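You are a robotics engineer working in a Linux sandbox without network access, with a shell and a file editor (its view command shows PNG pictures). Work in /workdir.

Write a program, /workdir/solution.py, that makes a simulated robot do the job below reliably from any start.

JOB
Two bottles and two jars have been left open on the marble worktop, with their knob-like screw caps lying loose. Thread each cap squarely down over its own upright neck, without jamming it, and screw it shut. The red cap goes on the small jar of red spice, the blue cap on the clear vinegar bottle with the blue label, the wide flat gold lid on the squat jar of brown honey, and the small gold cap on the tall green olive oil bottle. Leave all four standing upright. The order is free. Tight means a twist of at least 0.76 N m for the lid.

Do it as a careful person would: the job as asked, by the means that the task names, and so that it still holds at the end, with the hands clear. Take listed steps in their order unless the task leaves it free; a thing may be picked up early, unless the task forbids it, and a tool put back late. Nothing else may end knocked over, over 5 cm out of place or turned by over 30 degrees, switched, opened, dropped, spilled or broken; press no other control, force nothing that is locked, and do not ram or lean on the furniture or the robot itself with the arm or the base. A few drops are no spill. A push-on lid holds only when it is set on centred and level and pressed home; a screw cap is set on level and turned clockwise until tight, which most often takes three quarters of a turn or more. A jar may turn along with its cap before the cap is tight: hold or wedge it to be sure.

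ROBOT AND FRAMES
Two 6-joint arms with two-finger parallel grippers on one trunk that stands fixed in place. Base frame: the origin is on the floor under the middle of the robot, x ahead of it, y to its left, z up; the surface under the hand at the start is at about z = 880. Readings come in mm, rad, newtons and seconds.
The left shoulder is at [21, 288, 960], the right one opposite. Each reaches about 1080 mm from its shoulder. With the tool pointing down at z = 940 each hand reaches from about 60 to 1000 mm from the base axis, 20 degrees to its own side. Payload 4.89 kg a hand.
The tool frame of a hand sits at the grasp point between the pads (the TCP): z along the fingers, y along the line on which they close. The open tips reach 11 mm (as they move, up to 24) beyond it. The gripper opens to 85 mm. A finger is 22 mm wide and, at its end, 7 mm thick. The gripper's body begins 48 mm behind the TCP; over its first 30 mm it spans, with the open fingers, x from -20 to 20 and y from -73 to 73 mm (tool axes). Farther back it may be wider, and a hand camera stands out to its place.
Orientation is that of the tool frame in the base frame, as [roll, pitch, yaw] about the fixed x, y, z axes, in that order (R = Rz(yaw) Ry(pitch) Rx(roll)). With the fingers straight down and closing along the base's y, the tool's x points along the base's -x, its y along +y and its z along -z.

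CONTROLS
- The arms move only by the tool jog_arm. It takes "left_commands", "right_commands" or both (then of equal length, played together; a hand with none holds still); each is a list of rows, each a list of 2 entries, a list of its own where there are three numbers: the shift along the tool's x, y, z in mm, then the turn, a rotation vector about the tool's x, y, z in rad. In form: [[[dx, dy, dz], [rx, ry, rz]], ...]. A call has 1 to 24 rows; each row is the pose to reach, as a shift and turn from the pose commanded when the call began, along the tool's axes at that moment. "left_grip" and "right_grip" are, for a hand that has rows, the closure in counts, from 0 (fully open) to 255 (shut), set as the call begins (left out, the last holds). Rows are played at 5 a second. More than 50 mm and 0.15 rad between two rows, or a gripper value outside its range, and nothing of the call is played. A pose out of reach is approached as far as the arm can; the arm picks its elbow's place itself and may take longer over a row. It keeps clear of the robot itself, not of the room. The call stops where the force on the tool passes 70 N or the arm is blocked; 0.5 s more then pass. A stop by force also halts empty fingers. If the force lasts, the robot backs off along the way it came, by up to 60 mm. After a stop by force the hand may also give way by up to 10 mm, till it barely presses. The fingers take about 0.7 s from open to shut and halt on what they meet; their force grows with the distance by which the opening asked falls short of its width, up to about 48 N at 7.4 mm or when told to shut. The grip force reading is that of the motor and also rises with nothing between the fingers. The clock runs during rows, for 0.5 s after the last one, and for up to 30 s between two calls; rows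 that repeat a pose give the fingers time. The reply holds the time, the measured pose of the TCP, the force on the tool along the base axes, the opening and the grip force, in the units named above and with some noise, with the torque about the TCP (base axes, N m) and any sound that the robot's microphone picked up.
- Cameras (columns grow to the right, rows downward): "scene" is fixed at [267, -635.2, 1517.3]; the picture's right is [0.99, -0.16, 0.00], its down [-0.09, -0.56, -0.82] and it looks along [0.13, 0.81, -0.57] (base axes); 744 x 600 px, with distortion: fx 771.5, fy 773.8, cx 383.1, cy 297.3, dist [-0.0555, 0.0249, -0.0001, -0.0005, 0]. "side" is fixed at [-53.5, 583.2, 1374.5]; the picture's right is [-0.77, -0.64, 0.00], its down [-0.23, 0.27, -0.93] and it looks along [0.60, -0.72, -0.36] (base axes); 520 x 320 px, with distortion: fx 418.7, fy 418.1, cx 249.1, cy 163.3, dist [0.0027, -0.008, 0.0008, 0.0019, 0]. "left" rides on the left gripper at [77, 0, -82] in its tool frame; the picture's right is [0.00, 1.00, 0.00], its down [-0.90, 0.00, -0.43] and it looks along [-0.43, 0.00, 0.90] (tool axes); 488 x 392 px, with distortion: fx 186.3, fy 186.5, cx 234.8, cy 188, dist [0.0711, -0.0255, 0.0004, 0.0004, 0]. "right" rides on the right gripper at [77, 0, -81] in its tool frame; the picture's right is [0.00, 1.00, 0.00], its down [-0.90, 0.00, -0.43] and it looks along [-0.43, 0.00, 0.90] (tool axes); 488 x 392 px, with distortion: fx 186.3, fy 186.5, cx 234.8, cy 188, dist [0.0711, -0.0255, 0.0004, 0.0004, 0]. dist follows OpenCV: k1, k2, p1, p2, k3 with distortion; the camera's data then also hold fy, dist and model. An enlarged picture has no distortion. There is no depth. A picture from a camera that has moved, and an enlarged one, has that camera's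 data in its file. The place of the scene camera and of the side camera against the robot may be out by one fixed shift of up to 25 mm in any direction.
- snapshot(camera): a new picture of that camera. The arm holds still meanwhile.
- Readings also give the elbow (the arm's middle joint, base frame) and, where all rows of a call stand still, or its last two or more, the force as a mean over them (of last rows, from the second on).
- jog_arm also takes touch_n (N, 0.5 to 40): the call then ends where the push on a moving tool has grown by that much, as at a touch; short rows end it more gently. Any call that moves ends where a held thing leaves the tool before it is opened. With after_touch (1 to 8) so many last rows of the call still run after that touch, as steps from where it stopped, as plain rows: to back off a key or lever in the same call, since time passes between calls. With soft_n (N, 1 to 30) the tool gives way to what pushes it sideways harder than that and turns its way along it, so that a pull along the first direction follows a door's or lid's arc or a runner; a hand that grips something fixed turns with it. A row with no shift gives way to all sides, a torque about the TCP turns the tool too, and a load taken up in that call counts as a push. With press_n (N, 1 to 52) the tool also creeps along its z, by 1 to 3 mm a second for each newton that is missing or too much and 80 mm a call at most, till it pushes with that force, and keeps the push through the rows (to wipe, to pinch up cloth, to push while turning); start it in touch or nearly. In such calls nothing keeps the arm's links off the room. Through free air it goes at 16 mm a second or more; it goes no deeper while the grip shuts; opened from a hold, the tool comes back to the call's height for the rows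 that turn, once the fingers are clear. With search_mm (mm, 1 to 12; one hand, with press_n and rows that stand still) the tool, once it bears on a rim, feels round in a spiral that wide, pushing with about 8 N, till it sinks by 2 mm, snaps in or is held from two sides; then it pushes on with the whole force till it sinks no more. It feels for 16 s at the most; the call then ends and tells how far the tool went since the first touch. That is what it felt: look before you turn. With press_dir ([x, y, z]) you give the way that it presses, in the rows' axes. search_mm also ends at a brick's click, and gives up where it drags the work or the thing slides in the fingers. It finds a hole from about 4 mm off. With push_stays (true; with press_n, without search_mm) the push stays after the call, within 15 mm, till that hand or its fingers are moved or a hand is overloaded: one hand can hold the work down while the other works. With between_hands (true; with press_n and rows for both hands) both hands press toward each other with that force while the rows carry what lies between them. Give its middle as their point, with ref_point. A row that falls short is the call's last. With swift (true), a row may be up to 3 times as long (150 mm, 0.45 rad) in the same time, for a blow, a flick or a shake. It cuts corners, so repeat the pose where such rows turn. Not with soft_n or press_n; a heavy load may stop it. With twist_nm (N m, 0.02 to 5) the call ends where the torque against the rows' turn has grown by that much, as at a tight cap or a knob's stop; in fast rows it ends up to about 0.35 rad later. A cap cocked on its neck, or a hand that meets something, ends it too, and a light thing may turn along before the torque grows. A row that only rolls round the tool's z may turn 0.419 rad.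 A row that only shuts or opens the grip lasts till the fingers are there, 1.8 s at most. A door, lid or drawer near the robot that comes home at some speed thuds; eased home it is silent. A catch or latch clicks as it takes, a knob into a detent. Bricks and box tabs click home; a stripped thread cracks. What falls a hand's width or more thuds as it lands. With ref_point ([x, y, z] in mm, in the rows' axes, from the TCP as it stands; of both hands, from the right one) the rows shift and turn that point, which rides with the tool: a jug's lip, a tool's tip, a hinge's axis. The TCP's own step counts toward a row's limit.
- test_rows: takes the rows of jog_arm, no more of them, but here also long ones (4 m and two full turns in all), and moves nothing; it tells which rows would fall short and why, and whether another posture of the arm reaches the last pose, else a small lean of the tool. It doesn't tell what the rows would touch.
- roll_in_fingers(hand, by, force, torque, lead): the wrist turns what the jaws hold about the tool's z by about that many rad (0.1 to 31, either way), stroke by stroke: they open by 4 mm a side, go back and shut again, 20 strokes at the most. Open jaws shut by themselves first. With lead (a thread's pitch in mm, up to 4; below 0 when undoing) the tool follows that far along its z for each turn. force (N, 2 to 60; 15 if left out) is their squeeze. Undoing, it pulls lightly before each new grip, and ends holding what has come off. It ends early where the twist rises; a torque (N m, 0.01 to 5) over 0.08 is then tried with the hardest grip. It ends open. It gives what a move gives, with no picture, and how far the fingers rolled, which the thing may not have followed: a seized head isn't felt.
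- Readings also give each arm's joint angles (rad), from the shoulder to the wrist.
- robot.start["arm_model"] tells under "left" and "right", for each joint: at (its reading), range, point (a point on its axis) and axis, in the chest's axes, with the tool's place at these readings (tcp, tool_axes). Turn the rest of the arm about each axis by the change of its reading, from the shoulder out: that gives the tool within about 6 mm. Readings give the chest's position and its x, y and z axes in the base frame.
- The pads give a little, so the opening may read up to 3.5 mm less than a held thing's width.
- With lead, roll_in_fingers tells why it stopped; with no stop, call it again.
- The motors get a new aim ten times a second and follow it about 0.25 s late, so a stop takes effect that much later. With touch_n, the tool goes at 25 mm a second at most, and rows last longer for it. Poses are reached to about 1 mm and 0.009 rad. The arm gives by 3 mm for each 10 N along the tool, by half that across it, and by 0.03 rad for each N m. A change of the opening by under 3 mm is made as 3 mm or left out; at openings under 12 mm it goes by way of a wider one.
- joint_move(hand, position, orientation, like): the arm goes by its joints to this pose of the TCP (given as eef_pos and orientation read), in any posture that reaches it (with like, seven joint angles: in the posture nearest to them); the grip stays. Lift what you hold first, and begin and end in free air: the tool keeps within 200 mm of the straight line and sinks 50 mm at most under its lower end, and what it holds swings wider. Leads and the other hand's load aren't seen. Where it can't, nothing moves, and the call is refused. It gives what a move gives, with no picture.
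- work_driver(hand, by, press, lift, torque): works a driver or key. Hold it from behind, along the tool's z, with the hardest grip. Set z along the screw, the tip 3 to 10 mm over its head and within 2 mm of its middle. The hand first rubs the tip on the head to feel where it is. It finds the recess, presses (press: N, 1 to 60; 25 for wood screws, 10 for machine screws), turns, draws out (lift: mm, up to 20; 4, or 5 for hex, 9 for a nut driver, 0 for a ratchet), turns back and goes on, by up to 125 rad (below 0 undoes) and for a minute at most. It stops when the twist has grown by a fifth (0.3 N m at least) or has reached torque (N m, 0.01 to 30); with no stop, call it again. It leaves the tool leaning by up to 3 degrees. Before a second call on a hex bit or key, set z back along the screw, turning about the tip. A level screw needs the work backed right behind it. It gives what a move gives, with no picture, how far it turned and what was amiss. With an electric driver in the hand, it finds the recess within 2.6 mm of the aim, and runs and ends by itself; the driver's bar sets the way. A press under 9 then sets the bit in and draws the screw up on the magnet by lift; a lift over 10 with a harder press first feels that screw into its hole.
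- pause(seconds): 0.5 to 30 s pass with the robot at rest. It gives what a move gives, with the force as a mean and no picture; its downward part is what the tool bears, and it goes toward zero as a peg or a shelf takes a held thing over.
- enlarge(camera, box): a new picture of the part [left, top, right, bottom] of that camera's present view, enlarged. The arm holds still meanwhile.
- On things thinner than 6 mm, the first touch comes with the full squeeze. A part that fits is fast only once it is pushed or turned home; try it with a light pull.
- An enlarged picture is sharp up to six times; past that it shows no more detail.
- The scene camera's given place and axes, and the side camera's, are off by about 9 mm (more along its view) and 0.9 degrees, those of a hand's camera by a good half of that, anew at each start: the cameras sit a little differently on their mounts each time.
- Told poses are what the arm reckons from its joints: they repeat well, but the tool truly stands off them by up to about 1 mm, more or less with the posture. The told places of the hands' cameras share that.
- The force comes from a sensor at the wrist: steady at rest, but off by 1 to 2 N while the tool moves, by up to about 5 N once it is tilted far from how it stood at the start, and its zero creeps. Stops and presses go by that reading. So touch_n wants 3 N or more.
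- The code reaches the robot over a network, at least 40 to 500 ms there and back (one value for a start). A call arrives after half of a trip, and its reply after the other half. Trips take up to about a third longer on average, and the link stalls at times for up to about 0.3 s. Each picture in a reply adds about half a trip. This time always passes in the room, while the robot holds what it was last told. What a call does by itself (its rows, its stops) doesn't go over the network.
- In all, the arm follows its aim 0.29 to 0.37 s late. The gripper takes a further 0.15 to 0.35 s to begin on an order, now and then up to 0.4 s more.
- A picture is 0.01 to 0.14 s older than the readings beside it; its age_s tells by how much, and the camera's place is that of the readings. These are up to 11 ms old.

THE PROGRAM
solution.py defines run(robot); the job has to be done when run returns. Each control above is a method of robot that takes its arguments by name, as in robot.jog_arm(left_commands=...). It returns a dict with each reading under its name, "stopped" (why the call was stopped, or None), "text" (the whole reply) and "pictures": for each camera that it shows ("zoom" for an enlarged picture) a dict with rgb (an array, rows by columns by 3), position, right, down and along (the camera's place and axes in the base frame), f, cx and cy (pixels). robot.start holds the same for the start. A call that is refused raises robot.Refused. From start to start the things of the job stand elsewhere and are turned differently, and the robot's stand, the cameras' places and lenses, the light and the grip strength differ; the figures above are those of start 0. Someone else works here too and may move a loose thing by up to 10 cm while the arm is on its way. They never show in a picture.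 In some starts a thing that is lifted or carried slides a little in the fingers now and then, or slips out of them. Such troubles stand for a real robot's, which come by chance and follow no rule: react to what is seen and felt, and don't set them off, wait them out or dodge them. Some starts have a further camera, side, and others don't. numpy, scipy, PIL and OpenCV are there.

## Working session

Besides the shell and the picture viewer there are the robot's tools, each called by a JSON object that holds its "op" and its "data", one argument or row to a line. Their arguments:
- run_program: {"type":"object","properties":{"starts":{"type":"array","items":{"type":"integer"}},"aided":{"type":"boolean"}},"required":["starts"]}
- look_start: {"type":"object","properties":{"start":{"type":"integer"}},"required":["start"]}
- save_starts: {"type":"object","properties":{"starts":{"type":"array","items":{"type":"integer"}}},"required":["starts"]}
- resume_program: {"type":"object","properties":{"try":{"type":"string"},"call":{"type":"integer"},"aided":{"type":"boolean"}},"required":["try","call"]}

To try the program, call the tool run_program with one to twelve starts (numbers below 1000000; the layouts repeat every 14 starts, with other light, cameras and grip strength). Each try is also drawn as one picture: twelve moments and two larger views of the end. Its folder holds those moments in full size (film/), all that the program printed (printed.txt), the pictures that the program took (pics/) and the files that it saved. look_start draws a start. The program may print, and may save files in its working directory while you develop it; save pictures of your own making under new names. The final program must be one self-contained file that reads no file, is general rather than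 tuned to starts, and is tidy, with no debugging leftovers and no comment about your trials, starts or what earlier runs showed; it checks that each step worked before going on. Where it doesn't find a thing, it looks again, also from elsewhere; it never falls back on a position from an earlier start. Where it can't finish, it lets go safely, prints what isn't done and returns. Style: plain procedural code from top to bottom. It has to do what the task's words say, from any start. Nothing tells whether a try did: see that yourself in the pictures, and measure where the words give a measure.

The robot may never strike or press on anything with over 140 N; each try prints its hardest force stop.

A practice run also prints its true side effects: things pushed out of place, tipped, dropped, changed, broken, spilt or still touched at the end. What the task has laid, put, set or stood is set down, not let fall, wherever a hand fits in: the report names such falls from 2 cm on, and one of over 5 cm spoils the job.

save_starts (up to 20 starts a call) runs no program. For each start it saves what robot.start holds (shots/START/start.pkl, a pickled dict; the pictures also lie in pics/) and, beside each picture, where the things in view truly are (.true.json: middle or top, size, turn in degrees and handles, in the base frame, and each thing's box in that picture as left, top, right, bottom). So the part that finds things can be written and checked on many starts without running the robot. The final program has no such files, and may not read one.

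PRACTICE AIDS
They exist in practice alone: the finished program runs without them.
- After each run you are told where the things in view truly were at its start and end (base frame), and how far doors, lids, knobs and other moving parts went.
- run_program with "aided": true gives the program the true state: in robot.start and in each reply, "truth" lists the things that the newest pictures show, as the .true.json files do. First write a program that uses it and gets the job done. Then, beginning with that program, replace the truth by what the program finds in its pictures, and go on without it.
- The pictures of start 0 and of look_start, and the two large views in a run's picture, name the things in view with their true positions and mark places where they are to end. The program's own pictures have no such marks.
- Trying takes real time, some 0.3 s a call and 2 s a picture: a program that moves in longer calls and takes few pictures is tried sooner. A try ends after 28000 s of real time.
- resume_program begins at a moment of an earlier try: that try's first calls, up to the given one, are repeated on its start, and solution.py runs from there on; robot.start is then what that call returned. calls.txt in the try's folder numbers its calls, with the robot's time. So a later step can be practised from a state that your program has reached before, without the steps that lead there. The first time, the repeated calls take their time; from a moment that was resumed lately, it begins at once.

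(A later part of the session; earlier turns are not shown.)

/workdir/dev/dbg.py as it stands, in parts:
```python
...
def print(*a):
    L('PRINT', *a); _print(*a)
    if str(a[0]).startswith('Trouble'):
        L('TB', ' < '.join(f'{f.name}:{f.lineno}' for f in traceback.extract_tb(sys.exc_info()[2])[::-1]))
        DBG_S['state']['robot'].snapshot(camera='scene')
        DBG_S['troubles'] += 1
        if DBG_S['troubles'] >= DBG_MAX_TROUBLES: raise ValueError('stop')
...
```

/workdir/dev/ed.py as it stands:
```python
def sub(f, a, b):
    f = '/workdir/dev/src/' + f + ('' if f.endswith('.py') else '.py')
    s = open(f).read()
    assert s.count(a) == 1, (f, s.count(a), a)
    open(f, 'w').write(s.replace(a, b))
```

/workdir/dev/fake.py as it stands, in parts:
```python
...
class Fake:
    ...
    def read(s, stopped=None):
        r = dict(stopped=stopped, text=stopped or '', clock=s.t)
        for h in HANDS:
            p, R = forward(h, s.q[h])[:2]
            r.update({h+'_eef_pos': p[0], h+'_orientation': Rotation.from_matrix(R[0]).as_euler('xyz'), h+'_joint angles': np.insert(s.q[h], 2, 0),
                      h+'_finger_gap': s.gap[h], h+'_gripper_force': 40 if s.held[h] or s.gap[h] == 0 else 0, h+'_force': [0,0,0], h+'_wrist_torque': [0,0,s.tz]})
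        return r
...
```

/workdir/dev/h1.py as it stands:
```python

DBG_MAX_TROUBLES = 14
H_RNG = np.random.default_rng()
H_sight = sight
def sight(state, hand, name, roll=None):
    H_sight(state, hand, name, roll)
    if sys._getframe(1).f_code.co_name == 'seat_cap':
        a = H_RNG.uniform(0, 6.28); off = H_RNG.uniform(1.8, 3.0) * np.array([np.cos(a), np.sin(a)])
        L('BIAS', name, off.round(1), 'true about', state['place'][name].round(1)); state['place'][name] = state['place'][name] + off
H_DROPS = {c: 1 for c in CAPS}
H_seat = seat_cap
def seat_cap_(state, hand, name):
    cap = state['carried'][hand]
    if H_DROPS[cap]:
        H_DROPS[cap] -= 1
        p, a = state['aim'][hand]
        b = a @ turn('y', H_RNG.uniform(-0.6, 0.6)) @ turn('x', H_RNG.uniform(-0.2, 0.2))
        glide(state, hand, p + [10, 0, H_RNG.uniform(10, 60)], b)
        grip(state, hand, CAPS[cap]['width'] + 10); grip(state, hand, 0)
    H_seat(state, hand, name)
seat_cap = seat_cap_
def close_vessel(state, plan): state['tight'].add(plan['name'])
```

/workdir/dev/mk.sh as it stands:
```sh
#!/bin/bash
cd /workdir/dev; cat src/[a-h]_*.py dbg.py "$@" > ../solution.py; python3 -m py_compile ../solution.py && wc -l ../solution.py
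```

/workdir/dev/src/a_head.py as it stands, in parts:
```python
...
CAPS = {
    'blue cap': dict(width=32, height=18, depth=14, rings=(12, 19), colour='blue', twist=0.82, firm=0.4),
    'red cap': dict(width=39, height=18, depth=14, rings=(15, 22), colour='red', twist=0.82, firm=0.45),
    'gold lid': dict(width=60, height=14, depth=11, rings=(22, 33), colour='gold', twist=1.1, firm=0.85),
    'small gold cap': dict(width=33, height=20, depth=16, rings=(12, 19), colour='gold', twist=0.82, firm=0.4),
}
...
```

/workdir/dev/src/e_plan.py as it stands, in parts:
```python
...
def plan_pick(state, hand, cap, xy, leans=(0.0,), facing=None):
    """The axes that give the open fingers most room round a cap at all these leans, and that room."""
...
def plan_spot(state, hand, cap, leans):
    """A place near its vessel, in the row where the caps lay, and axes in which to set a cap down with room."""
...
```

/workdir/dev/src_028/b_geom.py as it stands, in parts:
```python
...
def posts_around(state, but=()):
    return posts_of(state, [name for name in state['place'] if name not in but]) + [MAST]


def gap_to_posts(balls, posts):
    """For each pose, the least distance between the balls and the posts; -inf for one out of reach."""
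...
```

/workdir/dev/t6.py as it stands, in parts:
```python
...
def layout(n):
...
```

```bash
cd /workdir; grep -v '^FIND' runs/029_start4/log.txt | grep 'pass_cap\|put_cap_down/set' | cut -c1-230 | head -60
```

```text
C 52 84.0 put_cap_down/set_down/glide {'touch_n': 4}  L[374.0, 191.8, 906.7] y1.64 F[0.7, -1.4, -1.2] T-0.04 g31.9/36 (r F1 g85) gold!(375,175,896,-176,90) ["stopped in row 20 (left hand): the force on the tool changed by as much 
C 53 85.3 put_cap_down/set_down/grip {'left_grip': 131}  L[374.0, 191.8, 906.7] y1.64 F[0.5, -1.2, -1.1] T-0.03 g41.0/0 (r F0 g85) gold:(376,175,896,-176,90) 
C 85 145.8 fetch_cap/put_cap_down/set_down/glide {'touch_n': 4}  L[371.0, -91.0, 904.9] y1.99 F[0.1, -1.6, 2.2] T0.06 g31.9/35 (r F0 g85) gold!(375,-101,890,91,0) 
C 86 147.2 fetch_cap/put_cap_down/set_down/grip {'left_grip': 131}  L[370.1, -90.6, 904.1] y1.99 F[0.1, -1.4, -0.6] T0.07 g41.0/0 (r F0 g85)  
C 115 210.6 put_cap_down/set_down/glide {'touch_n': 4}  (l F1 g85) R[363.2, -313.5, 907.9] y2.39 F[-0.1, 2.2, 0.6] T-0.13 g32.3/36 gold!(375,-325,896,-134,90) ["stopped in row 19 (right hand): the force on the tool changed by as m
C 116 211.9 put_cap_down/set_down/grip {'right_grip': 131}  (l F1 g85) R[363.2, -313.6, 907.9] y2.39 F[0.0, 2.0, 0.5] T-0.14 g41.4/0 gold:(378,-322,896,47,90) 
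C 145 275.3 put_cap_down/set_down/glide {'touch_n': 4}  (l F1 g85) R[346.0, -16.8, 908.8] y-1.81 F[1.4, 1.3, 1.2] T0.07 g38.4/36 red!(350,0,900,-13,90) ["stopped in row 19 (right hand): the force on the tool changed by as much as 
C 146 276.5 put_cap_down/set_down/grip {'right_grip': 113}  (l F2 g85) R[345.9, -16.8, 908.8] y-1.81 F[1.1, 1.0, 0.6] T0.06 g47.5/0 red:(353,0,899,-13,88) 
C 174 331.8 fetch_cap/put_cap_down/set_down/glide {'touch_n': 4}  L[371.7, -91.5, 905.0] y1.99 F[0.8, -1.2, -0.8] T0.0 g39.1/35 (r F0 g85) red!(376,-101,890,24,2) ["stopped in row 20 (left hand): the force on the tool changed by a
C 175 333.2 fetch_cap/put_cap_down/set_down/grip {'left_grip': 113}  L[371.7, -91.5, 905.0] y1.99 F[0.5, -1.0, -1.2] T0.02 g47.9/0 (r F0 g85) red:(375,-100,889,24,0) 
C 199 376.8 pass_cap/rise/glide   (l F1 g85) R[374.0, -100.5, 1209.8] y-1.05 F[-0.3, -0.3, -0.1] T-0.03 g38.8/36 red!(374,-101,1193,24,0) 
C 200 378.5 pass_cap/swing {'hand': 'right', 'like': [0.43, -0.12, 1.63, 1.44, 0.93, -1.18]}  (l F0 g85) R[330.0, 10.6, 1207.9] y-1.65 F[0.5, -0.3, 0.7] T-0.03 g38.8/36 red!(325,19,1193,1,37) 
C 201 380.1 pass_cap/swing {'hand': 'right', 'like': [0.37, -0.11, 1.73, 1.48, 0.29, -0.75]}  (l F1 g85) R[332.3, 78.6, 1281.2] y-2.54 F[0.8, 2.5, 1.1] T0.1 g38.8/37 red!(325,93,1276,-4,73) 
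C 202 381.7 pass_cap/swing {'hand': 'right', 'like': [0.32, -0.09, 1.82, 1.52, -0.29, -0.36]}  (l F1 g85) R[381.8, 71.2, 1371.0] y-2.92 F[1.4, 5.0, 1.8] T0.17 g38.8/35 red!(377,87,1375,98,106) 
C 203 383.3 pass_cap/swing {'hand': 'right', 'like': [0.27, -0.08, 1.9, 1.56, -0.82, 0.0]}  (l F1 g85) R[451.0, -1.7, 1432.3] y-2.87 F[1.3, 7.6, 1.8] T-0.07 g38.8/35 red!(450,10,1444,126,135) 
C 204 384.7 pass_cap/swing {'hand': 'left', 'like': [-0.33, -0.08, 0.97, 0.93, 1.18, -0.91]}  L[489.8, 327.7, 1413.7] y2.59 F[-0.2, -0.6, -1.0] T0.01 g85.1/0 (r F8 g39)  
C 205 386.2 pass_cap/swing {'hand': 'left', 'like': [0.1, 0.1, 0.63, 0.83, 0.79, -1.06]}  L[451.1, 77.1, 1511.5] y2.07 F[0.4, -0.5, -1.9] T-0.06 g85.1/0 (r F8 g39)  
C 206 387.5 pass_cap/grip {'left_grip': 89}  L[451.3, 76.8, 1511.3] y2.07 F[0.1, -1.1, -1.8] T-0.01 g55.1/0 (r F8 g39)  
C 207 392.5 pass_cap/glide {'touch_n': 5}  L[450.9, 20.2, 1454.7] y2.07 F[0.7, -0.9, -1.4] T-0.07 g55.1/0 (r F8 g39)  
C 208 394.5 pass_cap/shut_on/grip {'left_grip': 255}  L[450.6, 20.2, 1454.9] y2.07 F[0.5, 0.2, -0.7] T-0.34 g38.8/36 (r F7 g39)  
C 209 395.9 pass_cap/grip {'right_grip': 89}  (l F1 g39) R[450.9, -1.6, 1432.2] y-2.87 F[1.4, 7.7, 1.9] T-0.08 g55.9/0  
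C 210 398.5 pass_cap/glide   L[450.4, 77.2, 1511.4] y2.07 F[0.6, -1.3, -2.3] T-0.07 g38.8/35 (r F8 g56) red!(450,67,1501,126,135) 
C 230 432.8 put_cap_down/set_down/glide {'touch_n': 4}  L[349.8, -275.4, 903.4] y2.63 F[-0.4, -0.4, 1.2] T-0.01 g38.8/35 (r F0 g85) red!(349,-275,889,157,180) 
C 231 434.2 put_cap_down/set_down/grip {'left_grip': 113}  L[349.9, -275.3, 902.5] y2.63 F[-0.5, -0.2, -0.3] T-0.01 g47.5/0 (r F0 g85)  
C 250 474.7 pass_cap/rise/glide   (l F1 g85) R[369.6, -149.0, 1210.4] y-2.12 F[0.6, -0.5, -0.1] T-0.03 g31.2/36 blue!(369,-150,1192,90,0) 
C 251 476.3 pass_cap/swing {'hand': 'right', 'like': [0.35, -0.19, 1.68, 1.42, 0.93, -0.47]}  (l F1 g85) R[335.8, -20.2, 1208.6] y-2.41 F[1.1, 0.3, 0.4] T0.04 g31.2/36 blue!(331,-11,1194,71,37) 
C 252 478.0 pass_cap/swing {'hand': 'right', 'like': [0.32, -0.15, 1.76, 1.47, 0.29, -0.3]}  (l F1 g85) R[340.5, 60.0, 1281.9] y-2.74 F[1.5, 2.4, 0.7] T0.18 g31.2/36 blue!(334,76,1277,34,73) 
C 253 479.6 pass_cap/swing {'hand': 'right', 'like': [0.3, -0.11, 1.83, 1.52, -0.29, -0.14]}  (l F1 g85) R[385.6, 61.2, 1371.5] y-2.89 F[2.0, 5.4, 1.3] T0.25 g31.2/35 blue!(381,78,1376,5,106) 
C 254 481.2 pass_cap/swing {'hand': 'right', 'like': [0.27, -0.08, 1.9, 1.56, -0.82, 0.0]}  (l F1 g85) R[450.6, -1.2, 1432.8] y-2.87 F[2.0, 8.0, 1.7] T-0.02 g31.2/35 blue!(450,11,1445,-7,135) 
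C 255 482.6 pass_cap/swing {'hand': 'left', 'like': [-0.33, -0.09, 0.97, 0.93, 1.18, -0.91]}  L[489.6, 327.9, 1413.7] y2.59 F[-0.2, -0.7, -1.3] T0.03 g85.1/0 (r F8 g31)  
C 256 484.0 pass_cap/swing {'hand': 'left', 'like': [0.09, 0.1, 0.64, 0.83, 0.79, -1.07]}  L[449.5, 78.5, 1512.5] y2.08 F[0.9, -0.8, -1.8] T-0.08 g85.1/0 (r F8 g31)  
C 257 485.6 pass_cap/grip {'left_grip': 111}  L[449.5, 78.6, 1512.6] y2.08 F[0.6, -1.0, -1.7] T-0.06 g48.3/0 (r F8 g31)  
C 258 486.8 pass_cap/settle/glide   L[451.0, 78.9, 1512.6] y2.08 F[0.2, -0.7, -1.8] T-0.02 g48.3/0 (r F8 g31)  
C 259 487.9 pass_cap/settle/glide   L[449.8, 78.7, 1513.5] y2.08 F[0.0, -0.7, -2.1] T0.0 g48.3/0 (r F8 g31)  
C 260 489.1 pass_cap/settle/glide   L[449.9, 78.7, 1512.5] y2.08 F[1.0, -0.8, -1.2] T-0.1 g48.3/0 (r F8 g31)  
C 261 494.0 pass_cap/glide {'touch_n': 5}  L[450.8, 22.2, 1455.7] y2.08 F[0.0, -0.2, -1.2] T0.0 g48.3/0 (r F9 g31)  
C 262 495.6 pass_cap/shut_on/grip {'left_grip': 255}  L[450.6, 22.1, 1455.7] y2.08 F[-1.2, 0.4, -0.3] T-0.39 g31.2/36 (r F8 g31)  
C 263 497.0 pass_cap/grip {'right_grip': 111}  (l F1 g31) R[450.9, -1.1, 1432.5] y-2.87 F[2.2, 7.7, 1.9] T0.01 g48.3/0 blue:(451,11,1445,-7,135) 
C 264 499.5 pass_cap/glide   L[450.2, 78.7, 1512.1] y2.08 F[-0.1, -1.3, -1.3] T0.0 g31.2/36 (r F8 g48) blue!(450,68,1501,-7,135) 
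C 284 533.4 put_cap_down/set_down/glide {'touch_n': 4}  L[375.2, -175.2, 904.4] y-3.12 F[-0.3, -0.5, 1.1] T-0.01 g31.2/36 (r F1 g85) blue!(375,-175,889,60,180) 
C 285 534.5 put_cap_down/set_down/grip {'left_grip': 135}  L[375.2, -175.1, 903.1] y-3.12 F[-0.4, -0.4, -0.5] T-0.01 g40.3/0 (r F1 g85)  
C 306 578.7 pass_cap/rise/glide   (l F1 g85) R[374.1, -175.1, 1209.7] y3.11 F[0.8, 0.4, -0.5] T-0.03 g31.5/36 blue!(374,-175,1192,60,180) 
C 307 580.4 pass_cap/swing {'hand': 'right', 'like': [0.31, -0.21, 1.7, 1.42, 0.93, 0.25]}  (l F1 g85) R[346.7, -38.1, 1208.7] y-3.04 F[0.6, 0.4, 0.5] T0.01 g31.5/36 blue!(343,-28,1194,57,143) 
C 308 582.0 pass_cap/swing {'hand': 'right', 'like': [0.29, -0.16, 1.77, 1.47, 0.29, 0.16]}  (l F1 g85) R[349.1, 48.6, 1282.5] y-2.90 F[1.1, 2.3, 0.7] T0.13 g31.5/36 blue!(344,65,1277,35,107) 
C 309 583.6 pass_cap/swing {'hand': 'right', 'like': [0.28, -0.12, 1.84, 1.52, -0.29, 0.08]}  (l F1 g85) R[389.8, 55.3, 1371.7] y-2.84 F[1.8, 5.6, 1.4] T0.21 g31.5/35 blue!(387,72,1376,-3,74) 
C 310 585.2 pass_cap/swing {'hand': 'right', 'like': [0.27, -0.08, 1.9, 1.56, -0.82, 0.0]}  (l F1 g85) R[450.6, -2.1, 1432.6] y-2.87 F[1.9, 7.5, 2.0] T-0.04 g31.5/36 blue!(451,11,1445,-31,45) 
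C 311 586.6 pass_cap/swing {'hand': 'left', 'like': [-0.33, -0.09, 0.97, 0.93, 1.18, -0.91]}  L[489.3, 326.8, 1413.3] y2.59 F[-0.2, -0.4, -1.9] T0.0 g85.1/0 (r F8 g32)  
C 312 588.1 pass_cap/swing {'hand': 'left', 'like': [0.09, 0.09, 0.65, 0.83, 0.78, -1.07]}  L[450.0, 77.9, 1512.0] y2.08 F[-0.2, -0.5, -1.4] T0.0 g85.1/0 (r F9 g32)  
C 313 589.6 pass_cap/grip {'left_grip': 111}  L[450.4, 77.7, 1511.9] y2.08 F[0.8, 0.0, -1.5] T-0.08 g48.3/0 (r F9 g32)  
C 314 590.8 pass_cap/settle/glide   L[450.0, 79.3, 1512.2] y2.08 F[0.2, -0.7, -1.8] T-0.02 g48.3/0 (r F9 g32)  
C 315 591.9 pass_cap/settle/glide   L[450.5, 77.7, 1511.8] y2.08 F[-0.1, -0.7, -1.6] T0.01 g48.3/0 (r F8 g32)  
C 316 593.1 pass_cap/settle/glide   L[450.1, 78.1, 1511.8] y2.08 F[-0.1, -0.9, -1.3] T0.01 g48.3/0 (r F9 g32)  
C 317 598.1 pass_cap/glide {'touch_n': 5}  L[450.3, 21.1, 1456.7] y2.08 F[0.6, -0.2, -0.9] T-0.06 g48.3/0 (r F8 g32)  
C 318 599.0 pass_cap/glide {'touch_n': 5}  L[450.4, 21.2, 1456.7] y2.08 F[0.5, -0.4, -0.8] T-0.06 g48.3/0 (r F9 g32)  
C 319 601.1 pass_cap/shut_on/grip {'left_grip': 255}  L[451.0, 21.5, 1456.9] y2.08 F[2.9, -0.8, -1.3] T-0.05 g31.2/36 (r F8 g32) blue:(450,11,1445,-31,45) 
C 320 602.4 pass_cap/grip {'right_grip': 111}  (l F2 g31) R[450.4, -1.8, 1432.3] y-2.87 F[2.0, 8.1, 2.0] T-0.03 g48.3/0 blue:(449,11,1445,-31,45) 
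C 321 605.2 pass_cap/glide   L[450.2, 77.7, 1512.3] y2.08 F[-0.1, -1.3, -2.2] T0.0 g31.2/36 (r F9 g48) blue!(449,68,1500,-31,45) 
C 341 637.9 put_cap_down/set_down/glide {'touch_n': 4}  L[374.9, 174.7, 904.7] y-1.99 F[-0.6, -0.1, -0.1] T-0.01 g31.2/36 (r F0 g85) blue!(374,173,889,95,1) ["stopped in row 20 (left hand): the force on the tool changed by as much
C 342 639.2 put_cap_down/set_down/grip {'left_grip': 135}  L[374.9, 174.7, 904.7] y-1.99 F[-0.4, -0.1, -0.1] T0.0 g39.9/0 (r F0 g85) blue:(374,173,889,94,0) 
C 373 700.7 put_cap_down/set_down/glide {'touch_n': 4}  L[346.1, -117.0, 906.7] y-1.81 F[-1.7, 1.4, 2.1] T-0.23 g31.5/36 (r F1 g85) blue!(350,-100,896,-14,90) ["stopped in row 20 (left hand): the force on the tool changed by as mu
```

```bash
cd /workdir/dev; python3 - <<'E'
from ed import sub
sub('e_plan', '''        options.append((xy, *plan_pick(state, hand, cap, xy, leans)))
        if options[-1][2] > 15:
''', '''        axes, room = plan_pick(state, hand, cap, xy, leans)
        disc = np.append(xy, state['table'])[None], CAPS[cap]['width'] / 2
        options.append((xy, axes, min(room, gap_to_posts(disc, posts_around(state)))))
        if options[-1][2] > 15:
''')
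E
./mk.sh h1.py; python3 - <<'E'
import os; os.chdir('/workdir/dev')
exec(open('t6.py').read().split("if __name__")[0])
st=layout(7); del st['place']['gold lid']
print(plan_spot(st,'left','gold lid',[0.0]))
E
```

```text
1509 ../solution.py
(array([375., 125.]), array([[-0.36,  0.93, -0.  ],
       [ 0.93,  0.36, -0.  ],
       [-0.  , -0.  , -1.  ]]))
```

{"op": "run_program", "data": {
  "starts": [1,5,10,13],
  "aided": true
}}

```text
start 1: the program ran to its end; ended at 698 s after 421 calls; force stops 0; side effects: none; picture: runs/030_start1/film.png
truly, at the start (base frame, mm): spice jar middle [459.0, -149.0, 930.0], turned 146.0 degrees; honey jar middle [511.0, -24.0, 928.0], turned 99.0 degrees; bottle of white vinegar middle [521.0, -358.0, 996.0], turned -21.0 degrees; olive oil bottle middle [529.0, 199.0, 1024.0], turned -112.0 degrees; lid middle [380.0, 170.0, 890.0], turned 90.0 degrees; lid middle [380.0, 50.0, 887.0], turned 90.0 degrees; lid middle [370.0, -200.0, 889.0], turned 90.0 degrees; lid middle [370.0, -60.0, 889.0], turned 90.0 degrees
truly, at the end (base frame, mm): spice jar middle [458.0, -149.0, 930.0], turned 146.0 degrees; honey jar middle [511.0, -26.0, 928.0], turned 100.0 degrees; bottle of white vinegar middle [521.0, -357.0, 996.0], turned -20.0 degrees; olive oil bottle middle [527.0, 198.0, 1024.0], turned -112.0 degrees; lid middle [521.0, -357.0, 1111.0], turned 74.0 degrees; salt mill top middle [610.0, -610.0, 1009.0], turned to 0.0 degrees (shut 0.0, open 360.0); lid middle [527.0, 198.0, 1164.0], turned 99.0 degrees; pepper mill top middle [600.0, -690.0, 1009.0], turned to 0.0 degrees (shut 0.0, open 360.0)
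truly, parts that move: dial turns from 0 (shut) to 355 (open) degrees: 0 at the start, 0 to 0 on the way, 0 at the end; salt mill top turns from 0 (shut) to 360 (open) degrees: 0 at the start, 0 to 0 on the way, 0 at the end; pepper mill top turns from 0 (shut) to 360 (open) degrees: 0 at the start, 0 to 0 on the way, 0 at the end; garlic press lever turns from 0 (shut) to 140 (open) degrees: -0 at the start, -0 to -0 on the way, -0 at the end
Trouble: the blue cap has slipped out of the fingers
Trouble: the red cap has slipped out of the fingers
Trouble: the small gold cap has slipped out of the fingers
Trouble: the gold lid has slipped out of the fingers
The blue cap is tight on the vinegar bottle.
The red cap is tight on the spice jar.
The small gold cap is tight on the oil bottle.
The gold lid is tight on the honey jar.

start 5: the program ran to its end; ended at 952 s after 575 calls; force stops 0; side effects: none; picture: runs/030_start5/film.png
truly, at the start (base frame, mm): spice jar middle [438.0, -89.0, 930.0], turned -4.0 degrees; honey jar middle [425.0, 116.0, 928.0], turned -168.0 degrees; bottle of white vinegar middle [442.0, -307.0, 996.0], turned 134.0 degrees; olive oil bottle middle [494.0, 224.0, 1024.0], turned 94.0 degrees; lid middle [320.0, -150.0, 889.0], turned 90.0 degrees; lid middle [320.0, -10.0, 889.0], turned 90.0 degrees; egg middle [580.0, -241.0, 904.0], turned 77.0 degrees
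truly, at the end (base frame, mm): spice jar middle [439.0, -89.0, 930.0], turned -4.0 degrees; honey jar middle [424.0, 116.0, 928.0], turned -168.0 degrees; bottle of white vinegar middle [443.0, -307.0, 996.0], turned 133.0 degrees; olive oil bottle middle [494.0, 225.0, 1024.0], turned 94.0 degrees; lid middle [443.0, -307.0, 1110.0], turned 74.0 degrees; salt mill top middle [560.0, -560.0, 1009.0], turned to 0.0 degrees (shut 0.0, open 360.0); lid middle [494.0, 225.0, 1164.0], turned 167.0 degrees; pepper mill top middle [550.0, -640.0, 1009.0], turned to 0.0 degrees (shut 0.0, open 360.0); salt mill middle [560.0, -560.0, 934.0], turned 90.0 degrees; pepper mill middle [550.0, -640.0, 934.0], turned 90.0 degrees
truly, parts that move: dial turns from 0 (shut) to 355 (open) degrees: 0 at the start, 0 to 0 on the way, 0 at the end; garlic press lever turns from 0 (shut) to 140 (open) degrees: -0 at the start, -0 to -0 on the way, -0 at the end; salt mill top turns from 0 (shut) to 360 (open) degrees: 0 at the start, 0 to 0 on the way, 0 at the end; pepper mill top turns from 0 (shut) to 360 (open) degrees: 0 at the start, 0 to 0 on the way, 0 at the end
Trouble: the blue cap has slipped out of the fingers
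Trouble: the red cap has slipped out of the fingers
Trouble: the small gold cap has slipped out of the fingers
Trouble: the gold lid has slipped out of the fingers
The blue cap is tight on the vinegar bottle.
The red cap is tight on the spice jar.
The small gold cap is tight on the oil bottle.
The gold lid is tight on the honey jar.

start 10: the program ran to its end; ended at 756 s after 461 calls; force stops 0; side effects: none; picture: runs/030_start10/film.png
truly, at the start (base frame, mm): spice jar middle [375.0, -76.0, 930.0], turned 164.0 degrees; honey jar middle [469.0, 72.0, 928.0], turned 107.0 degrees; bottle of white vinegar middle [404.0, -204.0, 996.0], turned 110.0 degrees; olive oil bottle middle [457.0, 187.0, 1024.0], turned -175.0 degrees; lid middle [320.0, -150.0, 889.0], turned 90.0 degrees; lid middle [330.0, 220.0, 890.0], turned 90.0 degrees; lid middle [330.0, 100.0, 887.0], turned 90.0 degrees; lid middle [320.0, -10.0, 889.0], turned 90.0 degrees; egg middle [580.0, -241.0, 904.0], turned 77.0 degrees
truly, at the end (base frame, mm): spice jar middle [375.0, -76.0, 930.0], turned 164.0 degrees; honey jar middle [469.0, 72.0, 928.0], turned 107.0 degrees; bottle of white vinegar middle [403.0, -203.0, 996.0], turned 110.0 degrees; olive oil bottle middle [428.0, 218.0, 1024.0], turned -175.0 degrees; lid middle [428.0, 218.0, 1164.0], turned 145.0 degrees; lid middle [420.0, 126.0, 887.0], turned 139.0 degrees; glass scraps bowl middle [610.0, 205.0, 913.0], turned 90.0 degrees; lid middle [375.0, -76.0, 977.0], turned -88.0 degrees; dial middle [710.0, 330.0, 928.0], turned to 0.0 degrees (shut 0.0, open 355.0); lid middle [403.0, -203.0, 1110.0], turned 60.0 degrees; kitchen timer middle [710.0, 330.0, 897.0], turned 70.0 degrees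; ramekin middle [740.0, 185.0, 903.0], turned 90.0 degrees
truly, parts that move: dial turns from 0 (shut) to 355 (open) degrees: 0 at the start, 0 to 0 on the way, 0 at the end; garlic press lever turns from 0 (shut) to 140 (open) degrees: -0 at the start, -0 to -0 on the way, -0 at the end; salt mill top turns from 0 (shut) to 360 (open) degrees: 0 at the start, 0 to 0 on the way, 0 at the end; pepper mill top turns from 0 (shut) to 360 (open) degrees: 0 at the start, 0 to 0 on the way, 0 at the end
Trouble: the blue cap has slipped out of the fingers
Trouble: the red cap has slipped out of the fingers
Trouble: the small gold cap has slipped out of the fingers
Trouble: the gold lid has slipped out of the fingers
Trouble: there is no clear way for the right hand
Trouble: there is no clear way for the right hand
Trouble: there is no clear way for the right hand
Trouble: there is no clear way for the right hand
Trouble: there is no clear way for the right hand
Trouble: there is no clear way for the right hand
Trouble: there is no clear way for the right hand
Trouble: there is no clear way for the right hand
Trouble: there is no clear way for the right hand
Trouble: there is no clear way for the right hand
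ile "solution.py", line 1387, in run
    print('Trouble:', trouble)
    ~~~~~^^^^^^^^^^^^^^^^^^^^^
  File "solution.py", line 1407, in print
    if DBG_S['troubles'] >= DBG_MAX_TROUBLES: raise ValueError('stop')
                                              ^^^^^^^^^^^^^^^^^^^^^^^^
ValueError: stop

start 13: the program ran to its end; ended at 1657 s after 945 calls; force stops 0; side effects: none; picture: runs/030_start13/film.png
truly, at the start (base frame, mm): spice jar middle [305.0, -86.0, 930.0], turned -77.0 degrees; honey jar middle [446.0, -30.0, 928.0], turned 62.0 degrees; bottle of white vinegar middle [422.0, -285.0, 996.0], turned -104.0 degrees; olive oil bottle middle [444.0, 114.0, 1024.0], turned -81.0 degrees; lid middle [330.0, 100.0, 887.0], turned 90.0 degrees; lid middle [330.0, 220.0, 890.0], turned 90.0 degrees; lid middle [320.0, -10.0, 889.0], turned 90.0 degrees; lid middle [320.0, -150.0, 889.0], turned 90.0 degrees; glass scraps bowl middle [610.0, 205.0, 913.0], turned 90.0 degrees
truly, at the end (base frame, mm): spice jar middle [303.0, -86.0, 930.0], turned -77.0 degrees; honey jar middle [445.0, -29.0, 928.0], turned 63.0 degrees; bottle of white vinegar middle [422.0, -286.0, 996.0], turned -104.0 degrees; olive oil bottle middle [444.0, 114.0, 1024.0], turned -81.0 degrees; lid middle [422.0, -286.0, 1110.0], turned -28.0 degrees; salt mill top middle [560.0, -560.0, 1009.0], turned to 0.0 degrees (shut 0.0, open 360.0); pepper mill top middle [550.0, -640.0, 1009.0], turned to 0.0 degrees (shut 0.0, open 360.0); salt mill middle [560.0, -560.0, 934.0], turned 90.0 degrees; pepper mill middle [550.0, -640.0, 934.0], turned 90.0 degrees
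truly, parts that move: dial turns from 0 (shut) to 355 (open) degrees: 0 at the start, 0 to 0 on the way, 0 at the end; garlic press lever turns from 0 (shut) to 140 (open) degrees: -0 at the start, -0 to -0 on the way, -0 at the end; salt mill top turns from 0 (shut) to 360 (open) degrees: 0 at the start, 0 to 0 on the way, 0 at the end; pepper mill top turns from 0 (shut) to 360 (open) degrees: 0 at the start, 0 to 0 on the way, 0 at the end
Trouble: the blue cap has slipped out of the fingers
Trouble: the red cap has slipped out of the fingers
Trouble: the small gold cap has slipped out of the fingers
Trouble: the gold lid has slipped out of the fingers
Trouble: no sight of the small gold cap
Trouble: no sight of the small gold cap
Trouble: no sight of the small gold cap
Trouble: no sight of the small gold cap
Trouble: no sight of the small gold cap
Trouble: no sight of the small gold cap
Trouble: no sight of the small gold cap
Trouble: no sight of the small gold cap
The blue cap is tight on the vinegar bottle.
The red cap is tight on the spice jar.
The small gold cap is NOT known to be tight on the oil bottle.
The gold lid is tight on the honey jar.
```

```bash
cd /workdir; for s in 1 5 10 13; do echo == $s; grep -h '^LIE\|^PRINT Tr\|^TB\|^SPOT\|^BIAS\|^FEEL\|^SHIFT' runs/030_start$s/log.txt | grep -v '^TB check_load' | cut -c1-130 | awk '!(/no sight/ || /^TB next_step/)' | head -62; done
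```

```text
== 1
LIE blue cap (np.True_, None) truth (370.0, -200.0, 889.0, 90.0, 0)
PRINT Trouble: the blue cap has slipped out of the fingers
LIE red cap (np.True_, None) truth (370.0, -60.0, 889.0, 90.0, 0)
PRINT Trouble: the red cap has slipped out of the fingers
LIE small gold cap (np.True_, None) truth (380.0, 170.0, 890.0, 90.0, 0)
PRINT Trouble: the small gold cap has slipped out of the fingers
LIE gold lid (np.True_, None) truth (380.0, 50.0, 887.0, 90.0, 0)
PRINT Trouble: the gold lid has slipped out of the fingers
LIE blue cap (np.True_, None) truth (356.0, -193.0, 889.0, 92.0, 0)
BIAS vinegar bottle [1.8 0.9] true about [ 521. -358.]
FEEL [-0.1 -0.1 -2.5] side [ 0.71 -0.71] T [0.02 0.09 0.  ] F [0.5, -0.1, 5.3] at [ 520.2 -360.4 1138.5]
FEEL [-0.3  0.   0.3] side [-0.98 -0.2 ] T [-0.03  0.22  0.  ] F [0.8, -0.1, 7.4] at [ 522.5 -357.1 1138.8]
FEEL [ -0.7   0.2 -11.5] side [-0.11 -0.99] T [-0.04  0.11 -0.02] F [-0.3, 1.0, 4.9] at [ 520.7 -357.1 1127. ]
LIE red cap (np.False_, None) truth (443.0, 33.0, 889.0, -157.0, 180)
SPOT [ 374.56639231 -150.        ] [-0.8  0.6  0. ]
LIE red cap (np.True_, None) truth (369.0, -149.0, 889.0, -164.0, 0)
BIAS spice jar [ 0.8 -2. ] true about [ 458.6 -149.1]
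FEEL [ 0.   0.7 -1.9] side [-0. -1.] T [-0.09  0.11 -0.01] F [-0.3, -0.2, 8.0] at [ 456.5 -147.7 1005.3]
FEEL [0.4 1.  0.2] side [-0.95  0.32] T [-0.01  0.16  0.02] F [0.1, -0.1, 5.4] at [ 459.8 -150.1 1005.5]
FEEL [ 0.4 -0.1  0.1] side [0.45 0.89] T [0.01 0.03 0.01] F [-0.4, 0.4, 7.2] at [ 458.6 -150.8 1005.4]
FEEL [ -0.2   0.  -11.2] side [-0.45 -0.89] T [-0.11  0.14 -0.01] F [-0.2, 0.1, 5.1] at [ 458.6 -149.5  994.1]
LIE small gold cap (np.True_, None) truth (340.0, 197.0, 890.0, 93.0, 0)
BIAS oil bottle [-0.3  2.5] true about [528.7 199.3]
FEEL [ 0.2 -0.2 -1.7] side [0.53 0.85] T [ 0.02 -0.13 -0.01] F [-0.4, 0.3, 7.4] at [ 524.9  200.4 1194.2]
FEEL [ 0.7 -0.4  0.2] side [-0.96 -0.27] T [-0.07  0.03 -0.01] F [0.1, 0.4, 5.0] at [ 529.2  201.5 1194.4]
FEEL [-0.3 -0.2  0.1] side [ 0.99 -0.11] T [-0.07 -0.1   0.01] F [-0.4, 0.8, 5.1] at [ 527.4  201.5 1194.3]
FEEL [0.5 0.  0. ] side [ 0.87 -0.49] T [-0.11 -0.18  0.01] F [-0.9, 0.5, 6.6] at [ 528.8  201.1 1194.2]
FEEL [-0.5  0.  -0.2] side [1. 0.] T [-0.05 -0.12 -0.02] F [-0.4, 0.1, 6.7] at [ 528.4  199.5 1194. ]
FEEL [ -0.7   0.  -13.3] side [-1.  0.] T [-0.01  0.03 -0.01] F [-1.0, -0.2, 5.2] at [ 528.4  199.7 1180.9]
LIE gold lid (np.True_, None) truth (394.0, 41.0, 887.0, 80.0, 0)
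BIAS honey jar [ 0.3 -2.4] true about [510.6 -24.1]
FEEL [ 0.4 -0.  -2.3] side [-0.81  0.59] T [0.07 0.19 0.01] F [0.7, -0.4, 5.8] at [507.7 -28.2 997.3]
FEEL [-0.  -0.1  0. ] side [-0.62  0.78] T [0.1  0.25 0.03] F [0.3, -0.8, 7.2] at [510.9 -26.6 997.3]
FEEL [-0.1  0.  -7.5] side [-0.39 -0.92] T [-0.08  0.15 -0.03] F [0.3, -2.9, 7.7] at [510.  -25.5 989.8]
== 5
LIE blue cap (np.True_, None) truth (320.0, -150.0, 889.0, 90.0, 0)
PRINT Trouble: the blue cap has slipped out of the fingers
LIE red cap (np.True_, None) truth (320.0, -10.0, 889.0, 90.0, 0)
PRINT Trouble: the red cap has slipped out of the fingers
LIE small gold cap (np.True_, None) truth (330.0, 220.0, 890.0, 90.0, 0)
PRINT Trouble: the small gold cap has slipped out of the fingers
LIE gold lid (np.True_, None) truth (330.0, 100.0, 887.0, 90.0, 0)
PRINT Trouble: the gold lid has slipped out of the fingers
LIE blue cap (np.True_, None) truth (343.0, -217.0, 889.0, 91.0, 0)
BIAS vinegar bottle [ 2.1 -0.5] true about [ 442.7 -308. ]
FEEL [ 0.2 -0.  -1.9] side [-0.37  0.93] T [0.09 0.03 0.02] F [-0.2, -0.7, 5.3] at [ 441.  -309.1 1138.6]
FEEL [-0.1 -0.7  0.1] side [-0.95 -0.32] T [-0.03  0.18  0.02] F [-0.3, -0.2, 7.8] at [ 444.7 -309.2 1138.7]
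FEEL [-0.4  0.3  0. ] side [ 0. -1.] T [-0.01  0.06  0.02] F [-0.3, 0.0, 5.2] at [ 443.  -308.6 1138.6]
FEEL [0.  0.7 0.1] side [-0.45 -0.89] T [0.03 0.05 0.02] F [-0.3, -0.1, 5.8] at [ 443.6 -309.2 1138.7]
FEEL [-0.5 -0.  -0.1] side [-0.98 -0.21] T [-0.02  0.11  0.02] F [0.3, 0.2, 5.4] at [ 443.1 -310.5 1138.5]
FEEL [ 0.4 -0.8  0. ] side [0.83 0.55] T [0.07 0.03 0.02] F [-0.4, -0.4, 5.1] at [ 442.4 -310.9 1138.6]
FEEL [-0.1  0.4 -0.1] side [-0.71  0.71] T [0.08 0.13 0.02] F [0.3, -0.5, 5.3] at [ 442.3 -309.5 1138.5]
FEEL [-0.2  0.7 -0.3] side [-0.66  0.75] T [0.1  0.08 0.03] F [0.1, -0.9, 5.2] at [ 441.6 -308.6 1138.3]
FEEL [ 0.6 -0.3 -0.1] side [-0.55  0.83] T [0.01 0.08 0.04] F [0.0, -0.1, 5.1] at [ 442.4 -309.4 1138.5]
FEEL [-0.6  0.1 -0.2] side [0. 1.] T [-0.01  0.04  0.02] F [-0.1, -0.2, 5.0] at [ 440.8 -308.8 1138.4]
FEEL [ 0.1 -0.  -0.2] side [ 0.2  -0.98] T [-0.05 -0.01  0.02] F [-0.4, 0.1, 4.9] at [ 441.5 -307.3 1138.4]
FEEL [  0.1   1.3 -11.3] side [-0.28  0.96] T [0.32 0.11 0.03] F [0.7, 0.1, 5.8] at [ 441.5 -306.8 1127.3]
LIE red cap (np.False_, None) truth (297.0, -104.0, 889.0, -130.0, 180)
SPOT [ 325.86132696 -100.        ] [-0.93  0.37 -0.  ]
LIE red cap (np.True_, None) truth (324.0, -99.0, 889.0, -108.0, 0)
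BIAS spice jar [ 1.4 -2.5] true about [439.1 -89.7]
FEEL [-0.1 -0.2 -2.3] side [-0.97  0.24] T [0.   0.08 0.01] F [0.5, -0.3, 5.7] at [ 438.   -95.5 1004.4]
FEEL [-0.5  0.5  0.2] side [-0.83  0.55] T [0.03 0.12 0.02] F [-0.5, -0.8, 4.8] at [ 440.   -91.6 1004.6]
FEEL [0.1 0.4 0. ] side [0.8 0.6] T [0.06 0.04 0.  ] F [-0.4, -0.5, 5.8] at [ 439.2  -90.7 1004.4]
FEEL [ -0.3   0.2 -11.6] side [-1.  0.] T [0.02 0.09 0.02] F [-0.8, -1.0, 6.0] at [439.6 -89.7 992.8]
LIE small gold cap (np.False_, None) truth (286.0, 147.0, 890.0, -167.0, 180)
SPOT [325.86132696 225.        ] [ 0.18 -0.98 -0.  ]
LIE small gold cap (np.True_, None) truth (325.0, 224.0, 890.0, 162.0, 0)
BIAS oil bottle [-2.5 -0.6] true about [494.6 224.7]
FEEL [ 0.4  0.  -2.2] side [-0.62  0.78] T [0.09 0.01 0.01] F [-0.2, -0.1, 6.8] at [ 490.1  221.  1193.2]
FEEL [ 0.3 -0.7  0.1] side [0.85 0.53] T [ 0.02 -0.11  0.02] F [-0.9, -0.2, 4.4] at [ 492.4  223.4 1193.3]
FEEL [-0.3 -0.1  0.2] side [ 0.61 -0.79] T [-0.11 -0.05  0.02] F [-0.3, 0.5, 6.1] at [ 492.8  224.6 1193.4]
FEEL [  0.6  -0.4 -13.4] side [-0.14  0.99] T [0.02 0.03 0.02] F [-0.2, 0.9, 4.8] at [ 494.3  223.3 1179.8]
LIE gold lid (np.False_, None) truth (388.0, 23.0, 887.0, -162.0, 180)
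SPOT [325.86132696 125.        ] [-0.86 -0.52 -0.  ]
LIE gold lid (np.True_, None) truth (324.0, 125.0, 887.0, 136.0, 0)
BIAS honey jar [-2.2  1.2] true about [425.4 116. ]
FEEL [ 0.2 -0.2 -2.7] side [-0.37 -0.93] T [-0.13  0.1   0.02] F [0.0, -0.3, 6.1] at [422.4 120.9 996.3]
FEEL [ 0.4 -0.1 -0.1] side [ 0.88 -0.47] T [-0.1  -0.2   0.02] F [1.0, 0.7, 5.6] at [423.6 117.1 996.2]
FEEL [ 0.1 -0.2 -7.3] side [0.98 0.2 ] T [0.01 0.02 0.03] F [0.9, -2.0, 4.2] at [424.7 116.4 989. ]
== 10
LIE blue cap (np.True_, None) truth (320.0, -150.0, 889.0, 90.0, 0)
PRINT Trouble: the blue cap has slipped out of the fingers
LIE red cap (np.True_, None) truth (320.0, -10.0, 889.0, 90.0, 0)
PRINT Trouble: the red cap has slipped out of the fingers
LIE small gold cap (np.True_, None) truth (330.0, 220.0, 890.0, 90.0, 0)
PRINT Trouble: the small gold cap has slipped out of the fingers
SHIFT oil bottle left [428.8 217.7]
LIE gold lid (np.True_, None) truth (330.0, 100.0, 887.0, 90.0, 0)
PRINT Trouble: the gold lid has slipped out of the fingers
LIE blue cap (np.True_, None) truth (278.0, -136.0, 889.0, 85.0, 0)
BIAS vinegar bottle [1.3 2.2] true about [ 403.4 -204.2]
FEEL [-0.   0.2 -1.8] side [-0.55 -0.83] T [-0.06 -0.03  0.02] F [-0.7, 0.2, 7.8] at [ 403.  -205.3 1140.1]
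FEEL [0.3 0.1 0.1] side [ 0.16 -0.99] T [-0.04  0.02  0.01] F [-0.8, -0.3, 5.0] at [ 405.  -201.8 1140.2]
FEEL [-0.2  0.   0.1] side [-0.8 -0.6] T [-0.11 -0.03  0.  ] F [-1.5, 0.1, 6.8] at [ 404.7 -203.1 1140.2]
FEEL [ -0.9  -0.2 -11.6] side [-0.45  0.89] T [0.06 0.01 0.  ] F [-0.5, -0.8, 4.7] at [ 402.6 -203.7 1128.5]
LIE red cap (np.False_, None) truth (375.0, 72.0, 889.0, -153.0, 180)
SPOT [299.11967539 -75.        ] [-0.79  0.62 -0.  ]
LIE red cap (np.True_, None) truth (299.0, -74.0, 889.0, -122.0, 0)
BIAS spice jar [-2.7  0.7] true about [374.6 -76.1]
FEEL [ 0.6  0.1 -1.4] side [-0.71 -0.71] T [-0.05 -0.1   0.01] F [-1.5, -0.5, 7.3] at [ 368.6  -75.  1006.7]
FEEL [ 1.1  0.4 -0.3] side [0.75 0.66] T [ 0.06 -0.21  0.01] F [-1.4, -0.8, 7.3] at [ 373.1  -75.1 1006.4]
FEEL [ 0.4 -0.3 -0.2] side [ 0.26 -0.97] T [-0.13 -0.1  -0.01] F [-1.4, -0.8, 5.7] at [ 374.   -74.4 1006.5]
FEEL [  0.2  -0.4 -11.6] side [0.09 1.  ] T [ 0.03 -0.1   0.02] F [-1.0, -1.1, 4.5] at [374.8 -75.9 995.1]
LIE small gold cap (np.True_, None) truth (476.0, 281.0, 890.0, 92.0, 0)
SPOT [324.11967539 225.        ] [ 0.73  0.69 -0.  ]
LIE small gold cap (np.True_, None) truth (323.0, 226.0, 890.0, -144.0, 0)
BIAS oil bottle [-1.9 -0.3] true about [429.2 218.1]
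FEEL [ 0.4 -0.3 -1.8] side [ 0.87 -0.5 ] T [-0.02 -0.19  0.01] F [-0.5, -0.2, 5.7] at [ 424.4  219.8 1195. ]
FEEL [ 0.2 -0.7 -0.5] side [0.55 0.83] T [ 0.06 -0.16  0.01] F [-0.1, 0.1, 4.4] at [ 427.5  217.1 1194.5]
FEEL [ 0.3  0.2 -0.4] side [ 0.06 -1.  ] T [-0.12 -0.14  0.02] F [-0.5, 1.0, 6.9] at [ 428.   218.8 1194.6]
FEEL [  0.4  -0.3 -13.8] side [-0.8 -0.6] T [ 0.02 -0.07  0.01] F [-1.2, -1.1, 5.2] at [ 428.7  217.5 1181.2]
PRINT Trouble: there is no clear way for the right hand
TB travel:345 < rest:416 < withdraw:1217 < one_round:1363 < run:1384
PRINT Trouble: there is no clear way for the right hand
TB travel:345 < rest:416 < withdraw:1217 < one_round:1363 < run:1384
PRINT Trouble: there is no clear way for the right hand
TB travel:345 < rest:416 < withdraw:1217 < one_round:1363 < run:1384
PRINT Trouble: there is no clear way for the right hand
TB travel:345 < rest:416 < withdraw:1217 < one_round:1363 < run:1384
PRINT Trouble: there is no clear way for the right hand
TB travel:345 < rest:416 < withdraw:1217 < one_round:1363 < run:1384
PRINT Trouble: there is no clear way for the right hand
TB travel:345 < rest:416 < withdraw:1217 < one_round:1363 < run:1384
PRINT Trouble: there is no clear way for the right hand
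TB travel:345 < rest:416 < withdraw:1217 < one_round:1363 < run:1384
PRINT Trouble: there is no clear way for the right hand
TB travel:345 < rest:416 < withdraw:1217 < one_round:1363 < run:1384
PRINT Trouble: there is no clear way for the right hand
TB travel:345 < rest:416 < withdraw:1217 < one_round:1363 < run:1384
PRINT Trouble: there is no clear way for the right hand
TB travel:345 < rest:416 < withdraw:1217 < one_round:1363 < run:1384
== 13
LIE blue cap (np.True_, None) truth (320.0, -150.0, 889.0, 90.0, 0)
PRINT Trouble: the blue cap has slipped out of the fingers
LIE red cap (np.True_, None) truth (320.0, -10.0, 889.0, 90.0, 0)
PRINT Trouble: the red cap has slipped out of the fingers
LIE small gold cap (np.True_, None) truth (330.0, 220.0, 890.0, 90.0, 0)
PRINT Trouble: the small gold cap has slipped out of the fingers
LIE gold lid (np.True_, None) truth (330.0, 100.0, 887.0, 90.0, 0)
PRINT Trouble: the gold lid has slipped out of the fingers
LIE blue cap (np.False_, None) truth (364.0, -279.0, 889.0, -23.0, 180)
SPOT [ 325.42135206 -275.        ] [ 0.87 -0.49  0.  ]
LIE blue cap (np.False_, None) truth (325.0, -275.0, 889.0, -27.0, 180)
SPOT [ 325.42135206 -225.        ] [ 0.97  0.26 -0.  ]
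LIE blue cap (np.True_, None) truth (326.0, -225.0, 889.0, -13.0, 0)
BIAS vinegar bottle [ 0.3 -2.1] true about [ 422.5 -284.8]
FEEL [ 0.1  0.8 -1.4] side [-0.81  0.58] T [0.11 0.08 0.01] F [0.2, -0.8, 5.5] at [ 419.  -285.8 1139.5]
FEEL [-0.6 -0.1 -0.1] side [-0.88  0.47] T [0.05 0.08 0.  ] F [0.0, -0.4, 6.1] at [ 422.3 -287.  1139.4]
FEEL [-0.3 -0.1 -0.3] side [-0.83  0.55] T [ 0.03  0.02 -0.01] F [-0.1, -0.2, 5.9] at [ 421.2 -286.2 1139.2]
FEEL [ 0.1  0.2 -0.2] side [0.45 0.89] T [ 0.02 -0.06 -0.01] F [-0.3, -0.3, 5.9] at [ 420.8 -285.3 1139.3]
FEEL [ 0.4  0.2 -0.1] side [ 0.95 -0.32] T [ 0.   -0.03 -0.02] F [-0.7, -0.2, 5.7] at [ 421.9 -284.1 1139.4]
FEEL [-0.4  0.1  0. ] side [ 0.81 -0.58] T [-0.03 -0.04  0.  ] F [-0.2, -0.2, 5.8] at [ 421.9 -284.2 1139.5]
FEEL [ -1.   -0.6 -11.6] side [-0.25 -0.97] T [-0.13  0.03  0.  ] F [0.2, -1.4, 6.2] at [ 421.7 -285.5 1127.9]
LIE red cap (np.True_, None) truth (388.0, 9.0, 889.0, 102.0, 0)
BIAS spice jar [-0.1 -2.8] true about [305.  -85.9]
FEEL [ 0.9  0.4 -1.4] side [0.77 0.63] T [ 0.11 -0.09  0.04] F [-0.6, -0.1, 7.1] at [ 303.   -85.4 1005.7]
FEEL [0.4 0.2 0.1] side [0.35 0.94] T [ 0.2  -0.07  0.03] F [-0.6, -0.3, 5.5] at [ 305.3  -88.5 1005.8]
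FEEL [ 0.2  0.2 -0.2] side [-0.51  0.86] T [0.11 0.05 0.02] F [0.1, -0.7, 5.2] at [ 305.7  -87.1 1005.5]
FEEL [ -0.1   0.2 -12.2] side [0.95 0.32] T [ 0.11 -0.01  0.02] F [-0.7, 0.3, 5.2] at [304.2 -86.5 993.5]
LIE gold lid (np.False_, None) truth (361.0, 154.0, 887.0, -153.0, 180)
SPOT [325.42135206   0.        ] [-0.4   0.92  0.  ]
LIE gold lid (np.True_, None) truth (325.0, -2.0, 887.0, 12.0, 0)
BIAS honey jar [0.3 2.2] true about [446.5 -29.9]
FEEL [ 0.1  0.6 -2. ] side [-0.83  0.55] T [-0.05  0.03 -0.01] F [-0.6, 0.1, 5.3] at [450.5 -28.7 997.4]
FEEL [ 0.4 -0.3 -0.1] side [ 0.5  -0.87] T [-0.17  0.01 -0.02] F [-0.5, 0.3, 5.6] at [447.2 -28.  997.3]
FEEL [-0.9 -0.3 -7.4] side [-0.99  0.13] T [-0.02  0.03  0.  ] F [-3.1, -1.3, 6.0] at [446.7 -29.4 990. ]
```

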